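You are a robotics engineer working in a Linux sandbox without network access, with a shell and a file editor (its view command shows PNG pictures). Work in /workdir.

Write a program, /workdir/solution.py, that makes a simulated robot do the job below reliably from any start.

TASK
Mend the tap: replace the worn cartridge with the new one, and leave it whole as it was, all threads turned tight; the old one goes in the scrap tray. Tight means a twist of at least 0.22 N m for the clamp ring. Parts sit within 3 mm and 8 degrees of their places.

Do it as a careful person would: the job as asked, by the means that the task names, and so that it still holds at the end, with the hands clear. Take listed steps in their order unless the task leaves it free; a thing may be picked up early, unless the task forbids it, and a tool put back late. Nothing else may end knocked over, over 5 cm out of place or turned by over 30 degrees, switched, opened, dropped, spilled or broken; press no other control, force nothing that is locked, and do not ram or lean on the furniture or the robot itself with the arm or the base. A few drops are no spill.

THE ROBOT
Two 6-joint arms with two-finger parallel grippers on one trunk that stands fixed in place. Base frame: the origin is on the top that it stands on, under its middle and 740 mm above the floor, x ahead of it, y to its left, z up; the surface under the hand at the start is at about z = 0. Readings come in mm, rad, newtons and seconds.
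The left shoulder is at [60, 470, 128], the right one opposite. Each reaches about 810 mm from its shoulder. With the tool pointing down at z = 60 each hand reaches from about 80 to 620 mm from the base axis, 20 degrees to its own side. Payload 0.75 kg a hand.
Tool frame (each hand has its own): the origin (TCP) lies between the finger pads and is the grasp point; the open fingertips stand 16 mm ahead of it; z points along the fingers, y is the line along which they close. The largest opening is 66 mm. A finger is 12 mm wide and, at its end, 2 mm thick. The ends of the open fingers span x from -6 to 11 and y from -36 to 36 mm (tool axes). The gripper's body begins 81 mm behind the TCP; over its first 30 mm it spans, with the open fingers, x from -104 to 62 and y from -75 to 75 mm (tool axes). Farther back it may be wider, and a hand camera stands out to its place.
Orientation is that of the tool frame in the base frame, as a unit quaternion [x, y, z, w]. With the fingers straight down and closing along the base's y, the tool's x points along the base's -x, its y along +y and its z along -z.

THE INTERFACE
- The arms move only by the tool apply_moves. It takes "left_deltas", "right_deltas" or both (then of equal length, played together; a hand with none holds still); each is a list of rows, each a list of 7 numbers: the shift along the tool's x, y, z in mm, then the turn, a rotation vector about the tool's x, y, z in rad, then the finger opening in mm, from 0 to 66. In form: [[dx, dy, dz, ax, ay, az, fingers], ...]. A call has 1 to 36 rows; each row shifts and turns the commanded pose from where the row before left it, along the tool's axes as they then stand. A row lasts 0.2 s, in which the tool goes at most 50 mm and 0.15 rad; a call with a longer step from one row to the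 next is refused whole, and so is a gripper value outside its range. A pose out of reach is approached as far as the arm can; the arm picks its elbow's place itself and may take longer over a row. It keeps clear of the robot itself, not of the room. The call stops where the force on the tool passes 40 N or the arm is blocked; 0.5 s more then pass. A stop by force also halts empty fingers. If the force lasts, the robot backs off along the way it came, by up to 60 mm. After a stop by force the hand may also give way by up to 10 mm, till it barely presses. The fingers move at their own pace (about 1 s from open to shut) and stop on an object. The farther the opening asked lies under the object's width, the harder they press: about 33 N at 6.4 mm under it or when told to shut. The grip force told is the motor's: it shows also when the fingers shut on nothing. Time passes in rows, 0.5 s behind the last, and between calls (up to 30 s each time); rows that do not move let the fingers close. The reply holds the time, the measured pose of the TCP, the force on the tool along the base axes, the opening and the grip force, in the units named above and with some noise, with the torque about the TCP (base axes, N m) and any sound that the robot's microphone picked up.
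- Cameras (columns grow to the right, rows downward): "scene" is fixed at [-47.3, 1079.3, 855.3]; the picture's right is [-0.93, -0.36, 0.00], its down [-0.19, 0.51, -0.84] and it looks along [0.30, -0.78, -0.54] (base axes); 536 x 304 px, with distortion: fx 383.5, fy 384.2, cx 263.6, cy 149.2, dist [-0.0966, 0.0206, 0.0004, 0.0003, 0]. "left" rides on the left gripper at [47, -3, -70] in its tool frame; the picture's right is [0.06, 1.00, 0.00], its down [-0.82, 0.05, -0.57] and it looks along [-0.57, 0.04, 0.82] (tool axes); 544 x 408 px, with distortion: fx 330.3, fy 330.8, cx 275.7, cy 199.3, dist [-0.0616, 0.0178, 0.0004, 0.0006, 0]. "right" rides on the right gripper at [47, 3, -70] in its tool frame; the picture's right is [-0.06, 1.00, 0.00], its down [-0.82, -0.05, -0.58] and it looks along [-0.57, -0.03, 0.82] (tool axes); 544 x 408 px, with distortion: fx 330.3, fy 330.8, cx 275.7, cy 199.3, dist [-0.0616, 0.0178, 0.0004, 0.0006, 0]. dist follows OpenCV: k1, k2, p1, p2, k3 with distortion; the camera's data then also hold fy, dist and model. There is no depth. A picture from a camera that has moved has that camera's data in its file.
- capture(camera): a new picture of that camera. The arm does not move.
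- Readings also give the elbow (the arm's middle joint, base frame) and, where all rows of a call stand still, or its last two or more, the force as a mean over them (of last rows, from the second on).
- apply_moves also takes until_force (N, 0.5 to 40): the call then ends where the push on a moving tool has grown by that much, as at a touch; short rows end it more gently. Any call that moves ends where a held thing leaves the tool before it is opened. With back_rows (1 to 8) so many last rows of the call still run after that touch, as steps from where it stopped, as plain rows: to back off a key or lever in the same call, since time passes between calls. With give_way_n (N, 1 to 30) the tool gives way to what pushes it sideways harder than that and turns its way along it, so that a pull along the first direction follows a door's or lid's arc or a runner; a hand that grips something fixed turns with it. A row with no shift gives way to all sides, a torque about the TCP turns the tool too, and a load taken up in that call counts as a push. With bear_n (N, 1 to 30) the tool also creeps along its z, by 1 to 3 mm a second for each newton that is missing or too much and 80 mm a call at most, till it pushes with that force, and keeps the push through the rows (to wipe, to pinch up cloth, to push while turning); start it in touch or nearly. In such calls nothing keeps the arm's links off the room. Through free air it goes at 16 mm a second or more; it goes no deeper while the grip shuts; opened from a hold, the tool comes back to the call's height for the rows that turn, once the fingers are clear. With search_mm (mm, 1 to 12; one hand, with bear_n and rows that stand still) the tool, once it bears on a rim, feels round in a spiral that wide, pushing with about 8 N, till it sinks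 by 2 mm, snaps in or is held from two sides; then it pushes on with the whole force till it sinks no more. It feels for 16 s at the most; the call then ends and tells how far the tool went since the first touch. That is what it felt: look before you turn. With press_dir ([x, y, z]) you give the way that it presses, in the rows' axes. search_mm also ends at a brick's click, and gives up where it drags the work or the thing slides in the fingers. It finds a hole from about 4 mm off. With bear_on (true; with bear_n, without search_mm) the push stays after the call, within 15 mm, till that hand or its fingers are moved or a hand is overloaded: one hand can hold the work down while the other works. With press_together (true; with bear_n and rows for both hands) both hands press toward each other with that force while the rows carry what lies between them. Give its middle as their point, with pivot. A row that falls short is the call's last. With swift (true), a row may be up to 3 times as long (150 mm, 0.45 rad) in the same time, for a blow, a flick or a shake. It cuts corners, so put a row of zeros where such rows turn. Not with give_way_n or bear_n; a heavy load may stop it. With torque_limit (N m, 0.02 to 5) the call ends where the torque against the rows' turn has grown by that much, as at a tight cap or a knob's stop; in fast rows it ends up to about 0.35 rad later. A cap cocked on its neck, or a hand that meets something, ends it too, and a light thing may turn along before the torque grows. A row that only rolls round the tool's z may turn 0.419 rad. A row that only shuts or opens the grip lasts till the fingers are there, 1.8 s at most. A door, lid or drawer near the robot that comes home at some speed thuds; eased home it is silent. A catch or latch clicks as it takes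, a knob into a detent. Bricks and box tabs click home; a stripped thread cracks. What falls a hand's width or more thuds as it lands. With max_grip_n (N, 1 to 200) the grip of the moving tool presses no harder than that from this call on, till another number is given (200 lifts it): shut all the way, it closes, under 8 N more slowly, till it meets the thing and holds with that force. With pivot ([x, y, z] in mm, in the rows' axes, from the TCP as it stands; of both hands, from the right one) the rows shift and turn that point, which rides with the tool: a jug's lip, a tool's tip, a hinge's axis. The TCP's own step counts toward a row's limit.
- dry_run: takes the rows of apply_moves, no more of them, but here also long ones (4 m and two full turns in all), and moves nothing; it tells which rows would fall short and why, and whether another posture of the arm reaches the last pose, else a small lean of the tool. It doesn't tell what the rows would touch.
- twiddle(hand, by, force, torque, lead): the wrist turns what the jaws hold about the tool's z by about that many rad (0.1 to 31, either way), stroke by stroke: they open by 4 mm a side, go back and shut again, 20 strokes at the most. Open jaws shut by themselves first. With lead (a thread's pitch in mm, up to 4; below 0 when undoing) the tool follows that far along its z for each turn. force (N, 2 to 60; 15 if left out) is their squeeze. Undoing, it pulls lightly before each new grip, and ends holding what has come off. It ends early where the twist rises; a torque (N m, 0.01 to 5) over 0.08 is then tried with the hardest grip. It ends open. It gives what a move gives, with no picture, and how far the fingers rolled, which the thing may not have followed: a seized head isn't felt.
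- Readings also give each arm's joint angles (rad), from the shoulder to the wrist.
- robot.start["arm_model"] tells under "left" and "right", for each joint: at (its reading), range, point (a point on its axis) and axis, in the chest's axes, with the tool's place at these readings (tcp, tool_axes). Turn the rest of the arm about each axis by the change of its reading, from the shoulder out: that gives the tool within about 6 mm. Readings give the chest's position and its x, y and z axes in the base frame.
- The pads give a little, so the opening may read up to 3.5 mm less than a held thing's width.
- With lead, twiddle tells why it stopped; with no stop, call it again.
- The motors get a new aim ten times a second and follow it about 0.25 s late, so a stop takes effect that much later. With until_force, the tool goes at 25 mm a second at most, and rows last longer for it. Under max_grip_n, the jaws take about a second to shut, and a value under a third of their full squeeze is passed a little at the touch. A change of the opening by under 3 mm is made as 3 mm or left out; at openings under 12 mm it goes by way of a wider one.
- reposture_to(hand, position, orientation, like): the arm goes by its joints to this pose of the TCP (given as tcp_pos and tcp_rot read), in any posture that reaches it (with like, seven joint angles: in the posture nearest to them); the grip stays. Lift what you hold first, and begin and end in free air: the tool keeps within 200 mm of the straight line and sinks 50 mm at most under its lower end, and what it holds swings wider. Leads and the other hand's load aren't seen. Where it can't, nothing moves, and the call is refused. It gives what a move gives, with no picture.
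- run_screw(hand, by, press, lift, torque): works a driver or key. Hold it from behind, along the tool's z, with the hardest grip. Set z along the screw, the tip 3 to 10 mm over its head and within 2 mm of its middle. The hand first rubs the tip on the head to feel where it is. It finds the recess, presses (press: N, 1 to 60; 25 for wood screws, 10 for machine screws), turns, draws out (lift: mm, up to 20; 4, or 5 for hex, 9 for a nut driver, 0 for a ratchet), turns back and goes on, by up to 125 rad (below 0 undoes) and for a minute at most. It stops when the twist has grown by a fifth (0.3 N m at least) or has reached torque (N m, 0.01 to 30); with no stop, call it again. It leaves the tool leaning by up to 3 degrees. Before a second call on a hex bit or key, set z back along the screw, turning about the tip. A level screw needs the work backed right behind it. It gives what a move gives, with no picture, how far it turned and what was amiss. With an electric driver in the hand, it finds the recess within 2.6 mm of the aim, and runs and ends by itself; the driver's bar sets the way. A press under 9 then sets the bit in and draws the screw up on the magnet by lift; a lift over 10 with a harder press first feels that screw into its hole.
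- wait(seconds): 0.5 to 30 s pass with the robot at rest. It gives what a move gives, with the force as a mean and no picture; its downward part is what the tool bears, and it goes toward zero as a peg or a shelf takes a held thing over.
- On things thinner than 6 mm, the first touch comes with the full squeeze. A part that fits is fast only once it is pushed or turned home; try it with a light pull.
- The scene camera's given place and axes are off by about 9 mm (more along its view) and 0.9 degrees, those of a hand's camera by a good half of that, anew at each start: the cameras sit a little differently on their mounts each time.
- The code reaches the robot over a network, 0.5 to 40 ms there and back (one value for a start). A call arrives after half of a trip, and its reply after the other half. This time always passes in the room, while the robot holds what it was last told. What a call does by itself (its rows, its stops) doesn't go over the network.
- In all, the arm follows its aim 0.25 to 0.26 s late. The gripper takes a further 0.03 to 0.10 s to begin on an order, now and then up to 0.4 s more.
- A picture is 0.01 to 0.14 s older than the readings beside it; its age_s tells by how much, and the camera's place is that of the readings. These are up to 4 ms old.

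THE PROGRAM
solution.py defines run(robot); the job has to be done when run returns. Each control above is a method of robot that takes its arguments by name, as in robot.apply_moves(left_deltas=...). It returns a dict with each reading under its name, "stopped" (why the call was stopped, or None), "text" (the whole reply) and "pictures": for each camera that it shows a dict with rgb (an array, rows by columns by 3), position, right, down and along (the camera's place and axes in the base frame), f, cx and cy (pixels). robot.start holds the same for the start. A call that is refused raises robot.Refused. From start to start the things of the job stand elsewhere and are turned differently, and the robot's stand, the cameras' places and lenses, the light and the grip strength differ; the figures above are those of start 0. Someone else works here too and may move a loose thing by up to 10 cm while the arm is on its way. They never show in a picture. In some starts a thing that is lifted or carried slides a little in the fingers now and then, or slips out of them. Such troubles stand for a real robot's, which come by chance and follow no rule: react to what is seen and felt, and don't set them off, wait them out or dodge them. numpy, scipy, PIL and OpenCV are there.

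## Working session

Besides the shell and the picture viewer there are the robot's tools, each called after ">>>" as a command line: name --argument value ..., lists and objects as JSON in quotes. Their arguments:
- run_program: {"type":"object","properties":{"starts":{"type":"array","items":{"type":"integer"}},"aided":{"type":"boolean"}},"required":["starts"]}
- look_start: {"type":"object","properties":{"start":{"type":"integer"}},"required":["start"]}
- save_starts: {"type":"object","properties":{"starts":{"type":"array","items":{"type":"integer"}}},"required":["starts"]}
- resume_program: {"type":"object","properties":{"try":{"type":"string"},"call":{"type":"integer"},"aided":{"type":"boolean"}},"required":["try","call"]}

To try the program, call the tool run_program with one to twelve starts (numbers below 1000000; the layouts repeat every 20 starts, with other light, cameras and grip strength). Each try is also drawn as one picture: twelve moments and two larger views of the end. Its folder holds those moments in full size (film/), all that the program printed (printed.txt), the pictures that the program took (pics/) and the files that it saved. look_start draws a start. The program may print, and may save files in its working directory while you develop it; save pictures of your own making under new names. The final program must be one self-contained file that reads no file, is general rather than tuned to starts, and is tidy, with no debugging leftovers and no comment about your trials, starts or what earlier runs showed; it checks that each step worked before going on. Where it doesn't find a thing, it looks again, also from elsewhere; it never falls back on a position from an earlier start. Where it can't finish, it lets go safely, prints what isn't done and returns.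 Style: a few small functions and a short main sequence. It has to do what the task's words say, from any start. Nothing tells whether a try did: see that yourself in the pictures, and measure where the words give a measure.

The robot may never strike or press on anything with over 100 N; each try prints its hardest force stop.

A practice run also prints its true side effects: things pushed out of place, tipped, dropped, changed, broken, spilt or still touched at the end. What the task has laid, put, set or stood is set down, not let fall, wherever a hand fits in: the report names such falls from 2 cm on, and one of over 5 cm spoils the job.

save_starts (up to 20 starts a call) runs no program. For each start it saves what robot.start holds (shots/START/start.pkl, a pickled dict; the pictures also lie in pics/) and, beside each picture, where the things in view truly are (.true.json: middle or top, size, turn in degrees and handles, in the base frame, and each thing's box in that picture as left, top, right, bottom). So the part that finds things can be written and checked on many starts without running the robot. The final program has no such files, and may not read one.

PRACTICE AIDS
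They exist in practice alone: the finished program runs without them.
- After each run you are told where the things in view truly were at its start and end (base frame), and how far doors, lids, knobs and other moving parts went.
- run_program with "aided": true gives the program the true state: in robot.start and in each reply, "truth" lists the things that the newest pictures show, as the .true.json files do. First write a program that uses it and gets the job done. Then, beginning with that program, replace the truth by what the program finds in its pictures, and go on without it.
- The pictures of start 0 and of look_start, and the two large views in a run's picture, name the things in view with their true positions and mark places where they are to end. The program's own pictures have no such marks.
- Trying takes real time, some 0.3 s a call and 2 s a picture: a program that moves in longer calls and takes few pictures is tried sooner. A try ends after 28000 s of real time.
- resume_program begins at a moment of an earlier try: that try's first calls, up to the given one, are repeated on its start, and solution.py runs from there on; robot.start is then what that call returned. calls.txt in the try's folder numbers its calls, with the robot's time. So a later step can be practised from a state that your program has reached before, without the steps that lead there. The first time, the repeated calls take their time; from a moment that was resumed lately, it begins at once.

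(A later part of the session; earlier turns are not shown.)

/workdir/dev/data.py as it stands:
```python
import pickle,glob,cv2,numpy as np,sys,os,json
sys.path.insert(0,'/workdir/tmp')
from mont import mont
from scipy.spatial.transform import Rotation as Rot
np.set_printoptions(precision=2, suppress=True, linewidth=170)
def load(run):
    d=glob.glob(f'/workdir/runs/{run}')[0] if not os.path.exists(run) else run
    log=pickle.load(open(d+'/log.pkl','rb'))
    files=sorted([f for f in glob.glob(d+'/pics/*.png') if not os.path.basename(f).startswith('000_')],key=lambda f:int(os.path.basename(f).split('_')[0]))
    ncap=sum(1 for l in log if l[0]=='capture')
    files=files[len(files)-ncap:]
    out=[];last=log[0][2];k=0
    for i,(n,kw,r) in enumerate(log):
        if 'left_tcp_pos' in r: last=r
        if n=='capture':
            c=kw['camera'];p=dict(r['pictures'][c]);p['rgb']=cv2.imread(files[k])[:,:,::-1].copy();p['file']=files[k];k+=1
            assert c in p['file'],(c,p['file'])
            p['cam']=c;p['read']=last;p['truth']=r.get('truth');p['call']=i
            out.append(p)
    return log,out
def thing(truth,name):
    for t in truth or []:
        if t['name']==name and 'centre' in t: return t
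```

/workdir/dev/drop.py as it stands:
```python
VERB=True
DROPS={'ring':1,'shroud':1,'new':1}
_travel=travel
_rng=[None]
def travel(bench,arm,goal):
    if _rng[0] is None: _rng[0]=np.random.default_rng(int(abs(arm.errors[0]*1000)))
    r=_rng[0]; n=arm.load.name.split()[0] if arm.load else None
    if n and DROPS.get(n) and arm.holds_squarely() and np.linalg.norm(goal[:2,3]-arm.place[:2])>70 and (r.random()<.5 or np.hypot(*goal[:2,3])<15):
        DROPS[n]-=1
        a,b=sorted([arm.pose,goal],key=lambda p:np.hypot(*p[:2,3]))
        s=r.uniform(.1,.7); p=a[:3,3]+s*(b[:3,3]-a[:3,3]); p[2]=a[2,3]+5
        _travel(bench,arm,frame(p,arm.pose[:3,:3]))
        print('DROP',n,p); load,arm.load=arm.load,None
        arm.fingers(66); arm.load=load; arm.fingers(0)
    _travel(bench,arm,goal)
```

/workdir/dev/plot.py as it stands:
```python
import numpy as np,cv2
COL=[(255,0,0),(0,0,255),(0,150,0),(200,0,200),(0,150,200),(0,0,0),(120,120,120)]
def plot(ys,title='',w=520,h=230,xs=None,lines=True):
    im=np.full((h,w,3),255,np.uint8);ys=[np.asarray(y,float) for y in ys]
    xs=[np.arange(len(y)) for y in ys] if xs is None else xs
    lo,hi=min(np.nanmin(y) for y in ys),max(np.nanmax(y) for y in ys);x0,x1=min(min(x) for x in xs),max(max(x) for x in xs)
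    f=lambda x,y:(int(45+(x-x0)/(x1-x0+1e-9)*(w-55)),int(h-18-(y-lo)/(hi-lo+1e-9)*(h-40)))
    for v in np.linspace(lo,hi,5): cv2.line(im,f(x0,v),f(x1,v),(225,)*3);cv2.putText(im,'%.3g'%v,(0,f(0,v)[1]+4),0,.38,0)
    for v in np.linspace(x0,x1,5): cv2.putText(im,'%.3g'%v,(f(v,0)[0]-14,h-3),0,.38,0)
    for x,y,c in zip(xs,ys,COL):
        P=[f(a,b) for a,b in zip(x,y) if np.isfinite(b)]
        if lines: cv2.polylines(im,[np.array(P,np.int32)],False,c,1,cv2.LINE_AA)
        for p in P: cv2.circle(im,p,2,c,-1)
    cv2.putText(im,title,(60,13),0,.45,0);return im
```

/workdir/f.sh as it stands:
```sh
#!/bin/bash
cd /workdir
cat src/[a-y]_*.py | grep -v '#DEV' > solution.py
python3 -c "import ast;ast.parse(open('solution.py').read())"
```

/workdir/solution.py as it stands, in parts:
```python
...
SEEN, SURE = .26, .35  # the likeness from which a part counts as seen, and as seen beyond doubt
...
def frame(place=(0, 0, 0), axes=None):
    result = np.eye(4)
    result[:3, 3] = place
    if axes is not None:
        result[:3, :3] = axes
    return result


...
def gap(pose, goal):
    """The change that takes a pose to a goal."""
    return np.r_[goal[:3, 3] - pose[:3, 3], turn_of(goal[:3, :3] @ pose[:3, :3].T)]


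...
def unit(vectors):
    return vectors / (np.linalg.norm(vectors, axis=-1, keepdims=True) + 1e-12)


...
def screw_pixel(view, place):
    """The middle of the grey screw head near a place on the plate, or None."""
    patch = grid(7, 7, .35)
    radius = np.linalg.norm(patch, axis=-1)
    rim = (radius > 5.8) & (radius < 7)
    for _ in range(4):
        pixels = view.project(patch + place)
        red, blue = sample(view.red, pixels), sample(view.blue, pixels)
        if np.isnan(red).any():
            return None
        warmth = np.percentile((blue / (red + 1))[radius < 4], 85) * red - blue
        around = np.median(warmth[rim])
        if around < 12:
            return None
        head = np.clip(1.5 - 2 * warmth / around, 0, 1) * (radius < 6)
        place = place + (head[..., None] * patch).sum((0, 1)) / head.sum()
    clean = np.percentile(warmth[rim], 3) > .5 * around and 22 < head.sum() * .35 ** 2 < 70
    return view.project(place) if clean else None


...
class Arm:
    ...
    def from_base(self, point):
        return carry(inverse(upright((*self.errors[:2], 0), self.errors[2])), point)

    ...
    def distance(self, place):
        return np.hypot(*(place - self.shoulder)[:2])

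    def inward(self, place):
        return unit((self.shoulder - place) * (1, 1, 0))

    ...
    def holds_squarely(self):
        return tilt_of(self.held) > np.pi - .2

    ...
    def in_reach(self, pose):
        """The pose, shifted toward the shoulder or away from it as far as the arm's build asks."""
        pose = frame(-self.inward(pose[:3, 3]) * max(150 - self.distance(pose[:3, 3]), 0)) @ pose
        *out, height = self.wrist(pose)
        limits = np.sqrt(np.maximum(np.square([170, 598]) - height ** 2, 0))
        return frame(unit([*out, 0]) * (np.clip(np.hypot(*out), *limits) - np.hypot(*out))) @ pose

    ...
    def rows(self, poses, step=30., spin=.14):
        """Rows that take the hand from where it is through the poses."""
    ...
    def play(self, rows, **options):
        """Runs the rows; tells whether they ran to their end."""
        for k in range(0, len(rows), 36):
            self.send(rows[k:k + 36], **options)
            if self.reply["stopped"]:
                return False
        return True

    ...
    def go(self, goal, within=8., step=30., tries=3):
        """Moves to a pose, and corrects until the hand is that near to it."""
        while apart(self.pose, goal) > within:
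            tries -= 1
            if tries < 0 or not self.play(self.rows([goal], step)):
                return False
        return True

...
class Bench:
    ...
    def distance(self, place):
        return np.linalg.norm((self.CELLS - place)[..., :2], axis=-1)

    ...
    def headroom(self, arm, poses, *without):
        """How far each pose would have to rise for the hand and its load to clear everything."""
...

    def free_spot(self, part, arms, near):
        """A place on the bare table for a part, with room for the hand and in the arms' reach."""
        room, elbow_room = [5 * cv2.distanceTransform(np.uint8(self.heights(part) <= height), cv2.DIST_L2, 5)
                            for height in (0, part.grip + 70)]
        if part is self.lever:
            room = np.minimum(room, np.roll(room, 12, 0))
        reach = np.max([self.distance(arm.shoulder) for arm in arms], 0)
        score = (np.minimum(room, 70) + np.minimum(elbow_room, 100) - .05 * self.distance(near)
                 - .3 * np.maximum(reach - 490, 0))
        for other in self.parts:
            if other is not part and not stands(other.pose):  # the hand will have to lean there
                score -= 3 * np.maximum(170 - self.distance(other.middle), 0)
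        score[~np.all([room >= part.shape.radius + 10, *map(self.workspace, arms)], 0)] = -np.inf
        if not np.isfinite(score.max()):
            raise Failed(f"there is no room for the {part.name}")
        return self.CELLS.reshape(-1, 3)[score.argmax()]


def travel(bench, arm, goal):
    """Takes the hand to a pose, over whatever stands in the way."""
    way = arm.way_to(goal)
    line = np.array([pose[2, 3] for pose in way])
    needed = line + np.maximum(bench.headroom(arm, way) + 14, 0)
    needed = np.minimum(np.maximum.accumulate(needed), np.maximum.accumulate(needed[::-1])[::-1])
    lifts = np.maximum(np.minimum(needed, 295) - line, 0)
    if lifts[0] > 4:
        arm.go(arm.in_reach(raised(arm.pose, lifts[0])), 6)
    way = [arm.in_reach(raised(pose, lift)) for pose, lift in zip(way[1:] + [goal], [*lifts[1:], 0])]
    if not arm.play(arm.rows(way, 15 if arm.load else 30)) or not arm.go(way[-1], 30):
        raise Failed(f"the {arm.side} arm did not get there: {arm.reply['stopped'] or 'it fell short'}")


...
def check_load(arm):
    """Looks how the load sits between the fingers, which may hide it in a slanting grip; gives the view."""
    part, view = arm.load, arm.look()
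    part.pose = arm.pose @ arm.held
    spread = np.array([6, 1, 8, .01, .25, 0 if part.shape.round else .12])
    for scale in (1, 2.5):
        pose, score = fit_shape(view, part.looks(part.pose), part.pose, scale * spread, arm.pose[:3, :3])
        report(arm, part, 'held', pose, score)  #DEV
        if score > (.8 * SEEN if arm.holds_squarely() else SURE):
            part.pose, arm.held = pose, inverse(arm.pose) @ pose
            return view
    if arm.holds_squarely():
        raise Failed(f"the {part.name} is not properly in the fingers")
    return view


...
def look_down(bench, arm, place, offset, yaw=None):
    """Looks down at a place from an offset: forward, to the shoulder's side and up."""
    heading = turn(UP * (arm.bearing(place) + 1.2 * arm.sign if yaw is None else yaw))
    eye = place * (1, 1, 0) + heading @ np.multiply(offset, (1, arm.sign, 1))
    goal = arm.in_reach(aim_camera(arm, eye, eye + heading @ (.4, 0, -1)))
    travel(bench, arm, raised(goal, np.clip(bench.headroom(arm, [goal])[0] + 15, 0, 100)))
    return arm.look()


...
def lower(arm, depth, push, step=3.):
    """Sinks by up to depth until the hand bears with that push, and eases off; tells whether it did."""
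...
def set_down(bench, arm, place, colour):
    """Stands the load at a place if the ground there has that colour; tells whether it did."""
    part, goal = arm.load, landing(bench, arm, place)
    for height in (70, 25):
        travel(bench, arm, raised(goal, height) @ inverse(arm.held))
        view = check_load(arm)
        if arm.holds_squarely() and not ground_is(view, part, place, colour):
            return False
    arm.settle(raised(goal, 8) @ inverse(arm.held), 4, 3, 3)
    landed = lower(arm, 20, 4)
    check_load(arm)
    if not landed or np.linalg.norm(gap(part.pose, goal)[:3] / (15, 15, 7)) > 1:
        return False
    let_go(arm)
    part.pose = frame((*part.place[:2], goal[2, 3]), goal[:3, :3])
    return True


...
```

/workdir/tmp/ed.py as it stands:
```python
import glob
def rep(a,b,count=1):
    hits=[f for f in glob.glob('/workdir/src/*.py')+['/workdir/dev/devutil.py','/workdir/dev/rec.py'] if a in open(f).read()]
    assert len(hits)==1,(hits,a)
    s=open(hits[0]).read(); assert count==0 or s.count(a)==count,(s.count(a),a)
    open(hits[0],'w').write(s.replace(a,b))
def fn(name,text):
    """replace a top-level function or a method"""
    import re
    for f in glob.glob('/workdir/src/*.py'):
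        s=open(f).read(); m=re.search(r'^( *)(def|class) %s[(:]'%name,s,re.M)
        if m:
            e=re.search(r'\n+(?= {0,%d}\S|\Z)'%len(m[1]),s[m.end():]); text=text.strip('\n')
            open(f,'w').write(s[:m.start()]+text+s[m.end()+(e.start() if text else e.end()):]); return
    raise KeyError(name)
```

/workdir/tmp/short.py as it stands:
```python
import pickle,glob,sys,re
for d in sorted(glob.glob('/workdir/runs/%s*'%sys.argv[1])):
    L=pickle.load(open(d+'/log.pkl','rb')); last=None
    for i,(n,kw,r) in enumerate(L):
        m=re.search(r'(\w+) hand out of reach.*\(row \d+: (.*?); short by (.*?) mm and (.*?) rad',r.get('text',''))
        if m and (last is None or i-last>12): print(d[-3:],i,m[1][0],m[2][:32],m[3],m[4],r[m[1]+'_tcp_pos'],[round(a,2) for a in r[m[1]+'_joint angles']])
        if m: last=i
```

```bash
cd /workdir && python3 tmp/short.py 063; cat tmp/lg.py; ls runs/063_start212; python3 tmp/lg.py 063_start212 136 152
```

```text
202 287 l joint 5 at its end (1 is at the  1.0 0.07 [259.7, 126.4, 207.9] [1.22, 0.54, 0.0, 1.02, -0.43, 2.19, -0.28]
202 464 l joint 5 at its end (1 is at the  8.0 0.0 [273.4, 2.3, 238.5] [1.16, 0.79, 0.0, 0.29, -0.06, 2.09, -1.56]
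202 713 l joint 5 at its end (1 is at the  12.0 0.122 [324.0, 235.7, 244.4] [0.54, 0.35, 0.0, 1.19, 0.41, 2.19, 0.55]
202 745 l joint 5 at its end (1 is at the  13.0 0.122 [357.9, 151.7, 260.9] [0.6, 0.59, 0.0, 0.74, 0.63, 2.2, 1.0]
203 470 l the arm is stretched 7.0 0.0 [218.1, -70.5, 98.4] [1.31, 1.03, 0.0, 0.32, -0.07, 1.88, -0.31]
203 490 l the arm is stretched 8.0 0.0 [219.8, -70.5, 106.0] [1.31, 1.06, 0.0, 0.22, -0.07, 1.93, -0.3]
203 510 l the arm is stretched 6.0 0.0 [219.4, -70.3, 110.1] [1.3, 1.03, 0.0, 0.27, -0.06, 1.91, -0.3]
203 530 l the arm is stretched 9.0 0.0 [223.0, -70.2, 108.2] [1.3, 1.05, 0.0, 0.25, -0.06, 1.92, -0.24]
204 121 l the arm would meet the robot's b 18.0 0.035 [166.9, 362.8, 94.7] [0.52, -0.58, 0.0, 2.57, 0.21, 1.23, 1.13]
204 164 l the arm would meet the robot's b 2.0 0.07 [166.4, 366.1, 92.2] [0.52, -0.56, 0.0, 2.57, 0.2, 1.24, 1.2]
204 222 l the arm would meet the robot's b 22.0 0.0 [164.8, 373.8, 102.1] [0.46, -0.62, 0.0, 2.57, 0.21, 1.29, 1.11]
204 267 l the arm would meet the robot's b 4.0 0.0 [198.2, 401.3, 64.9] [0.9, -0.04, 0.0, 2.42, -0.34, 1.43, 2.79]
204 340 l the arm would meet the robot's b 5.0 0.0 [194.2, 422.8, 31.3] [-0.04, 0.04, 0.0, 2.46, 0.27, 1.3, -2.86]
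205 263 r the arm is stretched 6.0 0.0 [575.6, -375.5, 215.4] [0.09, 0.87, 0.0, 0.25, 0.29, 2.08, 1.15]
205 369 r the arm is stretched 4.0 0.0 [576.0, -372.0, 208.0] [0.09, 0.88, 0.0, 0.25, 0.29, 2.08, 1.15]
205 474 r the arm is stretched 10.0 0.0 [572.0, -375.4, 222.1] [0.09, 0.84, 0.0, 0.29, 0.29, 2.08, 1.15]
205 579 r the arm is stretched 11.0 0.0 [573.3, -375.9, 215.5] [0.09, 0.87, 0.0, 0.24, 0.29, 2.1, 1.16]
212 145 l the arm would meet the robot's b 21.0 0.017 [-50.9, 95.6, 232.6] [1.75, 0.13, 0.0, 1.41, 0.21, 1.64, 1.1]
213 219 l the arm is stretched 4.0 0.017 [318.4, 7.6, 218.7] [1.05, 0.84, 0.0, 0.27, 0.02, 2.04, 1.16]
213 347 l joint 5 at its end (1 is at the  14.0 0.017 [393.3, 143.2, 123.0] [0.92, 0.91, 0.0, 0.62, -0.43, 2.2, -0.72]
213 362 l joint 5 at its end (1 is at the  7.0 0.0 [383.3, 130.0, 103.1] [0.95, 0.96, 0.0, 0.6, -0.43, 2.19, -0.67]
213 892 l the arm is stretched 7.0 0.087 [328.8, 5.7, 214.9] [1.04, 0.85, 0.0, 0.25, 0.03, 2.02, 1.04]
213 1123 l the arm is stretched 13.0 0.0 [333.4, 10.9, 210.2] [1.03, 0.88, 0.0, 0.23, 0.01, 2.05, 1.11]
213 1149 l the arm is stretched 9.0 0.0 [307.1, 6.3, 218.4] [1.07, 0.83, 0.0, 0.28, 0.03, 2.06, 1.14]
import pickle,numpy as np,glob,sys;np.set_printoptions(suppress=True,linewidth=200)
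L=pickle.load(open(glob.glob('/workdir/runs/'+sys.argv[1]+'*')[0]+'/log.pkl','rb'))
s=sys.argv[4] if len(sys.argv)>4 else 'left'
for i in range(int(sys.argv[2]),min(len(L),int(sys.argv[3]))):
    n,kw,r=L[i]
    if n=='capture': print(i,n); continue
    print(i,n,len(kw.get(s+'_deltas',[])),np.round(kw.get(s+'_deltas',[[0]])[0],2),r['time_s'],r[s+'_tcp_pos'],r[s+'_contact_force'],r[s+'_width'],r[s+'_gripper_force'],r.get('stopped'),r.get('heard'))
calls.txt
dev.txt
film
film.png
fits.pkl
keep_48.pkl
keep_75.pkl
log.pkl
map.png
pics
printed.txt
solution.py
state.pkl
136 capture
137 apply_moves 16 [-6.53 23.61 -2.08  0.03 -0.   -0.11 66.  ] 265.9 [316.2, 461.9, 178.3] [-7.4, -1.0, -2.0] 65.7 0.1 None None
138 capture
139 apply_moves 17 [  9.61 -22.04  -3.84  -0.01  -0.     0.03  66.  ] 275.3 [501.2, 258.5, 264.5] [9.2, -3.1, 5.5] 65.7 0.1 None None
140 capture
141 apply_moves 18 [22.56 -1.65  8.9  -0.01  0.    0.05 66.  ] 285.3 [203.1, -21.6, 197.5] [-7.1, 19.6, -7.5] 65.7 0.1 None None
142 capture
143 apply_moves 10 [20.99 11.29  3.78 -0.01  0.01  0.04 66.  ] 293.4 [35.0, 111.6, 190.0] [0.8, -12.6, 2.6] 65.7 0.1 None None
144 capture
145 apply_moves 8 [ 10.19  -7.89 -10.4   -0.     0.     0.01  66.  ] 301.4 [-50.9, 95.6, 232.6] [2.2, 10.7, -5.1] 65.7 0.0 None None
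146 apply_moves 2 [ -0.37 -10.82  22.87  -0.     0.01   0.01  66.  ] 302.2 [-50.9, 95.6, 232.6] [0.3, 11.1, -5.5] 65.7 0.0 None None
147 apply_moves 2 [ -0.38 -10.83  22.87  -0.     0.01   0.01  66.  ] 302.9 [-50.9, 95.6, 232.6] [2.7, 10.7, -5.7] 65.7 0.0 None None
148 apply_moves 2 [ -0.38 -10.83  22.87  -0.     0.01   0.01  66.  ] 303.6 [-50.9, 95.6, 232.6] [1.8, 10.4, -5.4] 65.7 0.1 None None
149 apply_moves 5 [-11.42  -5.36 -19.13   0.     0.01  -0.01  66.  ] 304.4 [-50.9, 95.6, 232.6] [2.2, 11.1, -5.5] 65.7 0.1 None None
150 apply_moves 4 [-11.42  -5.36 -19.13   0.     0.01  -0.01  66.  ] 305.1 [-50.9, 95.6, 232.6] [2.5, 11.3, -6.2] 65.7 0.1 None None
151 apply_moves 4 [-11.42  -5.36 -19.13   0.     0.01  -0.01  66.  ] 305.9 [-50.9, 95.6, 232.6] [1.3, 9.8, -5.0] 65.7 0.0 None None
```

```bash
cd /workdir && awk '$1>=500 && $1<=660' runs/063_start202/dev.txt | cut -c1-220 | head -120
```

```text
(no output)
```

```bash
cd /workdir && wc runs/063_start202/dev.txt; cat d.sh; head -5 runs/063_start202/dev.txt; grep -n "stood too close\|finds no place" runs/063_start202/dev.txt
```

```text
  736 17077 83240 runs/063_start202/dev.txt
#!/bin/bash
cat /workdir/runs/$1*/dev.txt | sed 's/  */ /g; s/\[ /[/g; s/ \]/]/g; s/ T \[[^]]*\]//; s/ gf .*//; s/ t [0-9.]* p / /' | cut -c1-${2:-190}
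[2] mount right [-4.64  1.6  -5.37] [-0.33  0.13  0.17] [0.95 1.   1.03]
[4] mount left [ 1.93 -6.53  2.15] [-0.88 -0.71 -0.27] [0.98 1.   1.01]
[5] find_tap left 0.5133779 [222.  33.   0.] 0.0
[7]    plate 138 150 2 [  3.75  21.8  -12.67] [-3.1   0.33 -1.46] -0.38 0.16
[9]    plate 167 167 2 [ 8.49 12.46  3.14] [-2.68  2.4  -1.11] -0.24 0.12
335:[503] Trying again: the ring stood too close to the new cartridge.
415:[591] Trying again: the new cartridge finds no place on the table.
478:[658] Trying again: the new cartridge finds no place on the table.
607:[815] Trying again: the new cartridge finds no place on the table.
670:[881] Trying again: the new cartridge finds no place on the table.
733:[949] While clearing the left hand: the new cartridge finds no place on the table.
```

```bash
cd /workdir && ./d.sh 063_start202 170 | sed -n 352,480p | grep -v "room "; cat runs/063_start202/printed.txt | tail -5
```

```text
[526] held new l 0.34 [66.2 20.9 11.4] tilt [-3.6 56.9] ERR [0.2 -0.1 -0.1] yaw 41 | true tilt 90 hand [-36.2 3.9 46.]
[526] held new l 0.40 [68.5 5.8 9.6] tilt [-5.5 56.7] ERR [1.5 -15.4 -1.3] yaw 55 | true tilt 90 hand [-46.5 6.4 57.1]
[528] easiest 0 1
[530] held new l 0.07 [49.7 112.2 69.] tilt [0.1 8.1] ERR [-0.6 -2.4 -17.9] yaw 35 | true tilt 17 hand [-49. 6.7 59.]
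[530] held new l 0.11 [52.1 107.9 50.9] tilt [-4.1 11.5] ERR [-0.5 -4.6 -36.3] yaw 40 | true tilt 17 hand [-63.3 11. 70.3]
[532] held new l 0.08 [60.7 126.3 26.2] tilt [0.9 6.5] ERR [0.9 -0.3 -18.7] yaw 29 | true tilt 12 hand [-50.4 4.7 59.]
[532] held new l 0.08 [61.9 122.3 11.2] tilt [-3.1 10.4] ERR [-0.2 -2. -33.9] yaw 31 | true tilt 12 hand [-63.2 5.9 67.8]
[533] settle 1 [-0.26 -2.62 1.17] [-0.06 0.66 -0.14]
[534] lower l [63.32 130.71 78.74] tilt [35. 20.72] yaw -67.5 F [-2.2 4. 1.7] w 10.6
[535] lower l [63.92 129.81 76.46] tilt [34.81 20.7] yaw -67.4 F [-1.3 0.9 2.6] w 10.6
[536] lower l [64.21 129.78 73.77] tilt [34.75 20.6] yaw -67.4 F [-0.7 0.9 4.1] w 10.6
[537] lower l [64.27 129.55 70.28] tilt [34.69 20.75] yaw -67.4 F [0.2 -0.5 2.5] w 10.6
[538] lower l [64.53 129.31 67.49] tilt [34.68 20.47] yaw -67.5 F [1.8 -3.4 3.6] w 10.6
[539] lower l [64.83 129.44 64.66] tilt [34.58 20.56] yaw -67.4 F [0.5 -2.6 3.6] w 10.6
[540] lower l [64.66 130.52 60.98] tilt [34.67 20.77] yaw -67.3 F [3.4 -5.2 4.5] w 10.6
[541] held new l 0.08 [62.7 130.6 -15.2] tilt [-3.2 2.8] ERR [-0.4 -0.1 -18.] yaw 33 | true tilt 11 hand [-48.2 6.3 58.7]
[541] held new l 0.07 [63.5 128.9 -26.8] tilt [-4.4 7.] ERR [-0.3 0.7 -29.7] yaw 31 | true tilt 11 hand [-57.1 7.6 66.3]
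[542] easiest 0 0
[546] held new l 0.14 [64.1 196.8 77.1] tilt [-0.3 13.1] ERR [-0.4 -2.9 -18.2] yaw 2 | true tilt 13 hand [-55.2 2.5 53.7]
[546] held new l 0.24 [62.9 199.2 93.8] tilt [1. 13.1] ERR [-0.9 -0.5 -1.5] yaw 1 | true tilt 13 hand [-42.8 0.4 42.4]
[548] held new l 0.10 [68.4 205.5 44.5] tilt [-1.4 14.8] ERR [0.3 -0.2 -7.1] yaw 2 | true tilt 13 hand [-47.7 2.4 45.3]
[548] held new l 0.21 [66.3 206.6 49.9] tilt [1.1 13.] ERR [-0.4 -0.2 -1.4] yaw 2 | true tilt 13 hand [-43. 0.3 42.4]
[549] settle 1 [-2.29 -2.79 -0.53] [-0.18 0.47 -0.3]
[550] lower l [70.11 216.07 80.08] tilt [34.82 20.84] yaw -67.4 F [1.2 -2.1 3.7] w 7.9
[551] lower l [70.39 216.16 76.72] tilt [34.76 20.74] yaw -67.4 F [1.3 -1.7 4.] w 7.9
[552] lower l [70.35 216.45 73.01] tilt [34.65 20.78] yaw -67.4 F [0.8 -3.1 3.3] w 7.9
[553] lower l [70.04 216.77 70.41] tilt [34.74 20.88] yaw -67.4 F [0.7 -3.3 4.2] w 7.9
[554] lower l [69.8 217.04 67.71] tilt [34.73 20.89] yaw -67.4 F [1.7 -2. 4.3] w 7.9
[555] lower l [70.18 216.85 65.] tilt [34.73 20.9] yaw -67.4 F [1.5 -2.6 4.2] w 7.9
[556] lower l [70.57 216.54 61.52] tilt [34.72 20.86] yaw -67.4 F [0.7 -1.5 3.9] w 7.9
[557] held new l 0.09 [69.8 212.2 -12.8] tilt [-2.3 11.2] ERR [0.1 2.4 -15.9] yaw 3 | true tilt 11 hand [-50.6 5.6 54.3]
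[557] held new l 0.22 [66.7 209.3 2.8] tilt [1.8 11.3] ERR [-0.6 -0.4 -0.4] yaw 2 | true tilt 11 hand [-42. -0. 41.9]
[558] easiest 0 8
[562] held new l 0.12 [129.2 68.3 80.2] tilt [-6.2 -9.] ERR [-2.5 -2.5 -15.] yaw 6 | true tilt 14 hand [-48. 5.9 55.9]
[562] held new l 0.21 [133.3 73. 93.1] tilt [-10.6 -10.9] ERR [-0.7 1.2 -2.5] yaw 1 | true tilt 14 hand [-44.3 0.3 43.1]
[564] held new l 0.08 [124.2 79. 38.8] tilt [-8.3 -13.3] ERR [-0.6 1.7 -12.9] yaw 4 | true tilt 12 hand [-52.8 2.1 48.7]
[564] held new l 0.25 [124.7 75.6 49.5] tilt [-9.4 -9.5] ERR [-0.6 0.6 -1.9] yaw 1 | true tilt 12 hand [-43.6 -0.3 42.8]
[565] settle 1 [0.72 -0.58 2.04] [-0.15 -0.1 -0.15]
[566] lower l [113.03 70.3 78.75] tilt [-40.27 -0.73] yaw 82.3 F [1.2 -0.5 4.4] w 7.9
[567] lower l [113.14 70.18 75.16] tilt [-40.32 -0.9] yaw 82.5 F [1.5 -0.9 3.2] w 7.9
[568] lower l [112.72 70.86 72.46] tilt [-40.38 -0.8] yaw 82.4 F [2.1 -1.2 4.2] w 7.9
[569] lower l [114.05 71.33 68.37] tilt [-40.15 -0.88] yaw 82.5 F [1.9 -1.5 4.4] w 7.9
[570] lower l [113.95 71.86 65.18] tilt [-40.26 -0.96] yaw 82.7 F [0.9 -1.4 3.6] w 7.9
[571] lower l [113.62 72. 62.38] tilt [-40.07 -0.93] yaw 82.5 F [0.1 -1.2 3.5] w 7.9
[572] lower l [113.91 71.97 61.34] tilt [-40.22 -1.16] yaw 82.7 F [1.9 -1.1 5.7] w 7.9
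[573] lower l [114.51 71.53 61.19] tilt [-40.6 -1.35] yaw 83.0 F [2.3 -1.7 7.8] w 7.9
[575] held new l 0.09 [116.3 70.8 -13.1] tilt [-2.6 -5.4] ERR [-3.2 -2.8 -15.9] yaw 5 | true tilt 11 hand [-46.8 6. 57.2]
[575] held new l 0.25 [121.9 77.2 0.4] tilt [-7.8 -9.9] ERR [-0.5 0.9 -2.9] yaw 1 | true tilt 11 hand [-43.9 -0.3 42.9]
[576] easiest 0 0
[580] held new l 0.09 [46.8 301.4 95.2] tilt [-8.6 -11.8] ERR [-2.2 2. -7.3] yaw 4 | true tilt 12 hand [-48.7 2.4 44.9]
[580] held new l 0.09 [40.4 297. 99.7] tilt [-4.6 -6.1] ERR [-6.2 0.9 -2.2] yaw 5 | true tilt 12 hand [-41.2 7.3 44.4]
[582] held new l 0.09 [32.7 304.4 26.8] tilt [-4. -7.6] ERR [-3.7 -2.5 -15.2] yaw 5 | true tilt 12 hand [-47. 5.9 57.6]
[582] held new l 0.29 [37.5 310.6 41.] tilt [-8.5 -10.2] ERR [-1.3 2.2 -1.4] yaw 1 | true tilt 12 hand [-43.6 0. 42.8]
[583] settle 1 [0.71 0.81 0.39] [-0.36 -0.05 0.09]
[584] lower l [28.23 298.5 79.52] tilt [-40.3 -0.79] yaw 82.4 F [2. 0.3 5.4] w 7.6
[585] lower l [27.38 299.45 75.76] tilt [-40.12 -0.65] yaw 82.2 F [1.4 -1.3 4.1] w 7.6
[586] lower l [28.02 299.98 72.21] tilt [-39.95 -0.65] yaw 82.4 F [1.4 -0.4 3.5] w 7.6
[587] lower l [28.38 299.8 70.01] tilt [-40.11 -0.83] yaw 82.5 F [1.1 0.2 3.1] w 7.6
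[588] lower l [27.62 300.05 67.17] tilt [-40.02 -0.83] yaw 82.4 F [2.1 1.1 4.3] w 7.6
[589] lower l [26.97 301.03 63.39] tilt [-39.97 -0.86] yaw 82.5 F [1. 0.1 4.5] w 7.6
[590] lower l [27.91 300.79 61.32] tilt [-39.85 -0.96] yaw 82.6 F [2.5 0.5 5.7] w 7.6
[591] held new l 0.07 [34.1 305. -11.8] tilt [-5.7 -8.4] ERR [-1.1 1.6 -14.8] yaw 3 | true tilt 12 hand [-50.4 2.6 53.4]
[591] held new l 0.14 [35.3 299.1 -19.9] tilt [-7.3 -7.2] ERR [-0.8 -3.6 -23.] yaw 0 | true tilt 12 hand [-51.2 1.5 63.5]
[591] Trying again: the new cartridge finds no place on the table.
[591] BRING new cartridge to_tap
[593] easiest 0 9
[597] held new l 0.07 [109.3 149.8 49.4] tilt [11.7 12.6] ERR [-3. -0.4 -20.5] yaw 5 | true tilt 15 hand [-56.2 2.7 55.2]
[597] held new l 0.08 [116.3 157.2 52.6] tilt [7.7 5.6] ERR [1.6 2.9 -16.5] yaw 4 | true tilt 15 hand [-46.9 7.5 57.3]
[599] held new l 0.10 [131.3 155.1 28.] tilt [5.9 8.9] ERR [-1.4 -0.2 -15.1] yaw 3 | true tilt 12 hand [-51.1 2.6 53.6]
[599] held new l 0.16 [129.5 150.4 34.2] tilt [8.2 15.4] ERR [-1.9 -1.1 -9.7] yaw 2 | true tilt 12 hand [-51.1 0.9 45.8]
[600] settle 1 [-1.86 -1.16 -1.11] [-0.03 0.37 -0.1]
[601] lower l [138.63 163.31 81.12] tilt [40.62 0.74] yaw -97.6 F [0.8 -2.5 4.6] w 7.6
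[602] lower l [138.82 164.43 77.19] tilt [40.76 0.7] yaw -97.7 F [1.3 -2.4 3.3] w 7.6
[603] lower l [138.9 164.04 74.7] tilt [40.79 0.74] yaw -97.6 F [-0.8 1.6 2.5] w 7.6
[604] lower l [139.14 163.9 71.91] tilt [40.69 0.63] yaw -97.7 F [-0.4 -2.1 4.1] w 7.6
[605] lower l [139.52 163.55 69.] tilt [40.68 0.65] yaw -97.7 F [1.3 -2.2 3.6] w 7.6
[606] lower l [140.17 164.45 66.18] tilt [40.68 0.66] yaw -97.6 F [0. -2.8 3.1] w 7.6
[607] lower l [139.81 164.68 63.5] tilt [40.68 0.69] yaw -97.6 F [0.8 -1.6 3.7] w 7.6
[608] held new l 0.10 [134.4 165.5 -11.] tilt [5.8 7.3] ERR [-0.3 3.2 -16.] yaw 4 | true tilt 11 hand [-48.3 2.7 57.]
[608] held new l 0.13 [131.3 156.3 -3.9] tilt [8.7 14.6] ERR [-1.7 -1.6 -9.7] yaw 2 | true tilt 11 hand [-51. 0.2 45.6]
[609] easiest 0 0
[613] held new l 0.05 [19. 357.1 82.9] tilt [5. 15.3] ERR [-1.2 -2.5 -12.8] yaw 4 | true tilt 12 hand [-52.7 2.5 49.1]
[613] held new l 0.23 [17.5 360.4 92.9] tilt [6.7 12.] ERR [-1.7 -1.1 -2.5] yaw 2 | true tilt 12 hand [-44.3 -0.2 43.3]
[615] held new l 0.09 [25.3 376.8 28.] tilt [6.2 8.8] ERR [-1.1 -0.6 -17.1] yaw 4 | true tilt 12 hand [-52.8 2.4 55.6]
[615] held new l 0.11 [25.2 380.4 22.1] tilt [6.4 7.8] ERR [-1.1 2.4 -23.] yaw 5 | true tilt 12 hand [-53.8 2.5 62.5]
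[616] settle 1 [-1.89 -2.99 0.05] [-0.28 0.88 -0.42]
[617] lower l [33.55 378.93 79.55] tilt [40.84 0.46] yaw -97.3 F [1.4 -1.4 4.1] w 7.6
[618] lower l [33.2 379.33 76.58] tilt [40.74 0.53] yaw -97.3 F [0. -1.1 4.1] w 7.6
[619] lower l [33.18 379.09 74.3] tilt [40.68 0.65] yaw -97.3 F [0.5 -1.7 4.4] w 7.6
[620] lower l [32.7 380.17 70.83] tilt [40.87 0.67] yaw -97.1 F [0.2 -1.5 2.6] w 7.6
[621] lower l [32.45 380.6 68.04] tilt [40.89 0.87] yaw -97.1 F [-0.6 0.3 2.9] w 7.6
[622] lower l [33.06 379.63 65.6] tilt [40.7 0.79] yaw -97.3 F [-0.1 -2.4 3.5] w 7.6
[623] lower l [33.01 379.57 62.42] tilt [40.87 0.99] yaw -97.2 F [0.5 -0.9 4.1] w 7.6
[624] held new l 0.12 [27.1 375.6 -11.6] tilt [5.6 8.7] ERR [-1.8 -0.8 -14.7] yaw 4 | true tilt 11 hand [-51.7 2.8 53.4]
[624] held new l 0.21 [26. 375.4 2.8] tilt [7.2 8.8] ERR [-1.9 -0.9 -0.3] yaw 2 | true tilt 11 hand [-42.7 0.2 42.4]
[625] easiest 0 0
[629] held new l 0.11 [105.5 272.2 67.8] tilt [5.8 9.3] ERR [-1.3 -2.9 -18.3] yaw 3 | true tilt 12 hand [-54.8 3. 54.5]
[629] held new l 0.11 [103. 272.5 78.2] tilt [10.2 11.4] ERR [-1.2 -1.3 -8.5] yaw 2 | true tilt 12 hand [-48.5 -0.7 46.7]
[631] held new l 0.11 [108.2 278.3 31.6] tilt [5.6 8.2] ERR [-0.6 -0.4 -14.4] yaw 3 | true tilt 12 hand [-50.2 2.6 53.]
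[631] held new l 0.17 [107. 278.7 33.2] tilt [6.8 7.9] ERR [-1.2 -0.2 -12.9] yaw 1 | true tilt 12 hand [-49.1 1.3 52.1]
[632] settle 1 [-0.91 -2.09 0.4] [-0.28 0.35 -0.43]
[633] lower l [112.6 283.44 79.96] tilt [40.82 0.78] yaw -97.4 F [-0.3 0. 3.7] w 7.6
[634] lower l [113.07 283.03 77.37] tilt [40.81 0.72] yaw -97.5 F [1.5 -2. 3.6] w 7.6
[635] lower l [113.3 283.24 73.46] tilt [40.93 0.79] yaw -97.5 F [-0.4 -1. 4.1] w 7.6
[636] lower l [113.34 283.18 69.87] tilt [40.84 0.94] yaw -97.4 F [0.2 -0.6 3.7] w 7.6
[637] lower l [113.83 283.48 67.34] tilt [40.83 0.94] yaw -97.4 F [0. -2.3 3.3] w 7.6
[638] lower l [114.3 282.87 64.86] tilt [40.84 0.95] yaw -97.3 F [0. -0.8 3.9] w 7.6
[639] lower l [113.97 283.5 62.76] tilt [40.84 0.96] yaw -97.3 F [1.2 -1.4 3.6] w 7.6
[640] lower l [113.73 283.49 61.18] tilt [40.74 0.91] yaw -97.3 F [2.1 -2.6 8.6] w 7.6
[642] held new l 0.09 [107.8 280.1 -12.4] tilt [5.7 8.1] ERR [-1. -0.7 -15.4] yaw 4 | true tilt 11 hand [-50.9 2.7 53.5]
[642] held new l 0.21 [106.7 279.3 2.1] tilt [7.3 8.9] ERR [-1.2 -1. -1.1] yaw 2 | true tilt 11 hand [-42.3 0.1 42.1]
[643] easiest 0 0
[647] held new l 0.09 [68. 441.4 71.8] tilt [4.3 8.4] ERR [-0.6 2.8 -22.2] yaw 4 | true tilt 12 hand [-53.1 2.8 62.1]
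[647] held new l 0.11 [66.9 441.8 78.6] tilt [5.6 9.] ERR [-1. 3.6 -15.5] yaw 2 | true tilt 12 hand [-48.7 1.2 57.1]
[649] held new l 0.08 [65. 452.9 29.9] tilt [4.9 8.5] ERR [-1.3 0.3 -15.1] yaw 4 | true tilt 11 hand [-51.3 3.2 54.]
[649] held new l 0.11 [63.8 457.3 24.] tilt [6.1 6.6] ERR [-1.7 3.6 -20.9] yaw 4 | true tilt 11 hand [-51.9 2.1 61.3]
[650] settle 1 [-1.73 -0.87 -1.55] [-0.01 0.57 -0.28]
[651] lower l [73.68 452.68 81.22] tilt [40.57 0.81] yaw -97.4 F [0.6 -1.1 4.1] w 7.6
[652] lower l [74.05 452.8 77.48] tilt [40.59 1.24] yaw -97.1 F [0.8 -1.9 3.7] w 7.6
[653] lower l [74.2 452.63 74.91] tilt [40.42 1.29] yaw -97.0 F [1.1 -1.7 4.4] w 7.6
[654] lower l [74.25 452.94 72.15] tilt [40.43 1.31] yaw -97.0 F [0.7 -2.9 3.3] w 7.6
[655] lower l [73.17 453.43 69.28] tilt [40.44 1.33] yaw -97.0 F [0.3 -2.2 4.] w 7.6
[656] lower l [73.68 453.5 65.6] tilt [40.46 1.36] yaw -96.9 F [-0.3 -1.3 3.2] w 7.6
[657] lower l [73.92 453.34 62.44] tilt [40.46 1.19] yaw -96.9 F [0.1 -1.1 3.7] w 7.6
[658] held new l 0.12 [67.8 449.1 -14.2] tilt [5.5 9.] ERR [-1.1 -0.2 -17.3] yaw 3 | true tilt 12 hand [-53.2 2.9 55.6]
[658] held new l 0.13 [72.2 449.3 -13.2] tilt [3.5 8.6] ERR [2.2 -0.2 -16.2] yaw 4 | true tilt 12 hand [-51.7 7.1 55.]
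[658] Trying again: the new cartridge finds no place on the table.
[658] BRING new cartridge to_tap
[660] easiest 0 0
717 Trying again: the left arm did not get there: it fell short.
748 Trying again: the left arm did not get there: it fell short.
815 Trying again: the new cartridge finds no place on the table.
881 Trying again: the new cartridge finds no place on the table.
881 Stopped, as the new cartridge could not be brought to its place. Not done:
```

```bash
cd /workdir && nproc; free -g | head -2; cat tmp/fc.py; cat dev/S.py; ls -la tmp/ds_*.pkl
```

```text
2
               total        used        free      shared  buff/cache   available
Mem:               3           0           3           0           0           3
import sys; sys.path.insert(0,'/workdir/dev')
from S import *
from multiprocessing import Pool
cv2.setNumThreads(1)
B=new_bench(); P={p.shape.tag:p for p in B.parts}
jobs=[]
for tag in('053','061','063'):
    F={}
    for d in glob.glob('/workdir/runs/%s_*'%tag):
        for f in pickle.load(open(d+'/fits.pkl','rb'))[0]:
            if f[3][0]>30: F.setdefault(d[-3:]+':%d'%f[0],[]).append((f[2],f[3]))
    for o in dataset(tag):
        G=F.get(o['id'])
        if G and G[0][1][0]<50: jobs.append((tag,o,G))
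def job(j):
    tag,o,G=j; v=view_of(o); p=P[o['name']]; FITS.clear()
    return tag,o['id'],[fit_shape(v,p.looks(g),g,s) for g,s in G]
print(len(jobs),flush=True)
pickle.dump(Pool(2).map(job,jobs,4),open('/workdir/tmp/fc.pkl','wb'))
import glob,sys
sys.path.insert(0,'/workdir/dev')
from data import *
from plot import plot
for f in sorted(glob.glob('/workdir/src/[a-y]_*.py'))+['/workdir/dev/devutil.py']: exec(compile(open(f).read(),f,'exec'))
class FakeRobot:
    def __init__(s,start): s.start=start
def views(run,state='runs/009_start1/state.pkl'):
    log,P=load(run); S,TAP0[0]=pickle.load(open('/workdir/'+state,'rb'))
    start=log[0][2]
    if 'arm_model' not in start: start['arm_model']=pickle.load(open('/workdir/shots/1/start.pkl','rb'))['arm_model']
    for c in ('left','right'): start.setdefault('pictures',{}).setdefault(c,dict(right=[1,0,0],down=[0,1,0],along=[0,0,1],position=[0,0,0]))
    A={s:Arm(FakeRobot(start),s) for s in('left','right')}
    for a,s in zip(A.values(),S): a.errors,a.mount,a.sightings=s
    out={}
    for p in P:
        a=A[p['cam']]; a.read(p['read']); a.robot.capture=lambda camera:{'pictures':{camera:p}}
        v=a.look(); v.p=p; v.hand=a.pose; v.w=a.width; out[p['call']]=v
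    return out
def fits(run):
    log,P=load(run); P={p['call']:p for p in P}; F,tap=pickle.load(open(glob.glob(f'/workdir/runs/{run}')[0]+'/fits.pkl','rb')); out=[]
    for c,n,guess,spread,axes,pose,hand,w in F:
        if c in P and np.ptp([f[5][0,3] for f in F if f[0]==c])==0:
            out.append(dict(run=run,call=c,name=n,guess=guess,spread=spread,axes=axes,p=P[c],args=(pose,hand,w),true=true_pose(P[c]['truth'],n,tap) if tap is not None else (None,None),held=not np.allclose(axes,np.eye(3))))
    return out
def shapes():
    b=Bench(FakeRobot(pickle.load(open('/workdir/shots/1/start.pkl','rb')))); return {p.shape.tag:p.shape for p in b.parts}
def dataset(tag='*'):
    out=[o for f in sorted(glob.glob('/workdir/tmp/ds_%s_*.pkl'%tag)) for o in pickle.load(open(f,'rb'))]
    return out
def view_of(o): return View(dict(o['p'],rgb=cv2.imdecode(o['p']['png'],1)),*o['args'])
def new_bench(): return Bench(FakeRobot(pickle.load(open('/workdir/shots/1/start.pkl','rb'))))
def crop(v,c,r=45,n=150):
    px=v.project(c); s=330*r/np.linalg.norm(c-v.pose[:3,3]); M=np.array([[n/2/s,0,n/2-px[0]*n/2/s],[0,n/2/s,n/2-px[1]*n/2/s]])
    return cv2.warpAffine(np.clip(v.rgb,0,255).astype(np.uint8)[:,:,::-1],M,(n,n),flags=cv2.INTER_CUBIC)
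-rw-r--r-- 1 agent agent 28451461 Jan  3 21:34 tmp/ds_053_0.pkl
-rw-r--r-- 1 agent agent 26071314 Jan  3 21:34 tmp/ds_053_100.pkl
-rw-r--r-- 1 agent agent 26504811 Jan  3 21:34 tmp/ds_053_200.pkl
-rw-r--r-- 1 agent agent 21939095 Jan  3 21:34 tmp/ds_053_300.pkl
-rw-r--r-- 1 agent agent 30352602 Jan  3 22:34 tmp/ds_061_0.pkl
-rw-r--r-- 1 agent agent 28904880 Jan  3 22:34 tmp/ds_061_100.pkl
-rw-r--r-- 1 agent agent 27194156 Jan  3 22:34 tmp/ds_061_200.pkl
-rw-r--r-- 1 agent agent 26729430 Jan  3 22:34 tmp/ds_061_300.pkl
-rw-r--r-- 1 agent agent 11389611 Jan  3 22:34 tmp/ds_061_400.pkl
-rw-r--r-- 1 agent agent 30316942 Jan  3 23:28 tmp/ds_063_0.pkl
-rw-r--r-- 1 agent agent 25876356 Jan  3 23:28 tmp/ds_063_100.pkl
-rw-r--r-- 1 agent agent 25727129 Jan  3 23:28 tmp/ds_063_200.pkl
-rw-r--r-- 1 agent agent 23389211 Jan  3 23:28 tmp/ds_063_300.pkl
```

```bash
cd /workdir && cp -r src tmp/src_063 && cd tmp && cat > e64.py <<'EOF'
from ed import *
rep('''        """The pose, shifted toward the shoulder or away from it as far as the arm's build asks."""
        pose = frame(-self.inward(pose[:3, 3]) * max(150 - self.distance(pose[:3, 3]), 0)) @ pose
''','''        """The pose, shifted as far as the robot's build asks."""
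        for body, room in ((self.from_base((0, 0, 0)), 130), (self.shoulder, 150)):
            away = (pose[:3, 3] - body) * (1, 1, 0)
            pose = frame(unit(away) * max(room - np.linalg.norm(away), 0)) @ pose
''')
rep('''def travel(bench, arm, goal):
    """Takes the hand to a pose, over whatever stands in the way."""''','''def travel(bench, arm, goal, roughly=False):
    """Takes the hand to a pose, or roughly there, over whatever stands in the way."""''')
rep('''    if not arm.play(arm.rows(way, 15 if arm.load else 30)) or not arm.go(way[-1], 30):
''','''    arrived = arm.play(arm.rows(way, 15 if arm.load else 30)) and arm.go(way[-1], 30)
    if arm.reply["stopped"] or not (arrived or roughly):
''')
rep('''np.clip(bench.headroom(arm, [goal])[0] + 15, 0, 100)))''','''np.clip(bench.headroom(arm, [goal])[0] + 15, 0, 100)), roughly=True)''')
rep('''    def free_spot(self, part, arms, near):''','''    def free_spot(self, part, arms, near, wanted):''')
rep('''        """A place on the bare table for a part, with room for the hand and in the arms' reach."""''',
'''        """A place on the bare table for a part, in the arms' reach and with up to the wanted room."""''')
rep('''(np.minimum(room, 70) + np.minimum(elbow_room, 100) - .05''','''(np.minimum(room, .7 * wanted) + np.minimum(elbow_room, wanted) - .05''')
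rep('''    for _ in range(4):
        spot = bench.free_spot(arm.load, arms, (-30, 130, 0) if arms == (bench.left,) else (-60, -120, 0))
''','''    near = (-30, 130, 0) if arms == (bench.left,) else (-60, -120, 0)
    for _ in range(4):
        spot = bench.free_spot(arm.load, arms, near, 100 if arm.holds_squarely() else 170)
''')
rep('''(.8 * SEEN if arm.holds_squarely() else SURE)''','''(.8 * SEEN if arm.holds_squarely() else SEEN + .07 * scale)''')
rep('''    landed = lower(arm, 20, 4)
    check_load(arm)
    if not landed or np.linalg.norm(gap(part.pose, goal)[:3] / (15, 15, 7)) > 1:
''','''    landed = lower(arm, 30, 4)
    check_load(arm)
    x, y, z = gap(goal, part.pose)[:3]
    if not landed or np.hypot(x, y) > 15 or z > 7:
''')
EOF
python3 e64.py && cd .. && sed -i 's/^def travel(bench,arm,goal):/def travel(bench,arm,goal,**kw):/; s/^    _travel(bench,arm,goal)$/    _travel(bench,arm,goal,**kw)/' dev/drop.py && ./f.sh && awk 'length>115' solution.py; wc -l solution.py; (cd tmp; sed -i 's/Pool(2)/Pool(1)/' fc.py; OMP_NUM_THREADS=1 OPENBLAS_NUM_THREADS=1 nohup nice python3 fc.py > fc.out 2>&1 &)
```

```text
1577 solution.py
```

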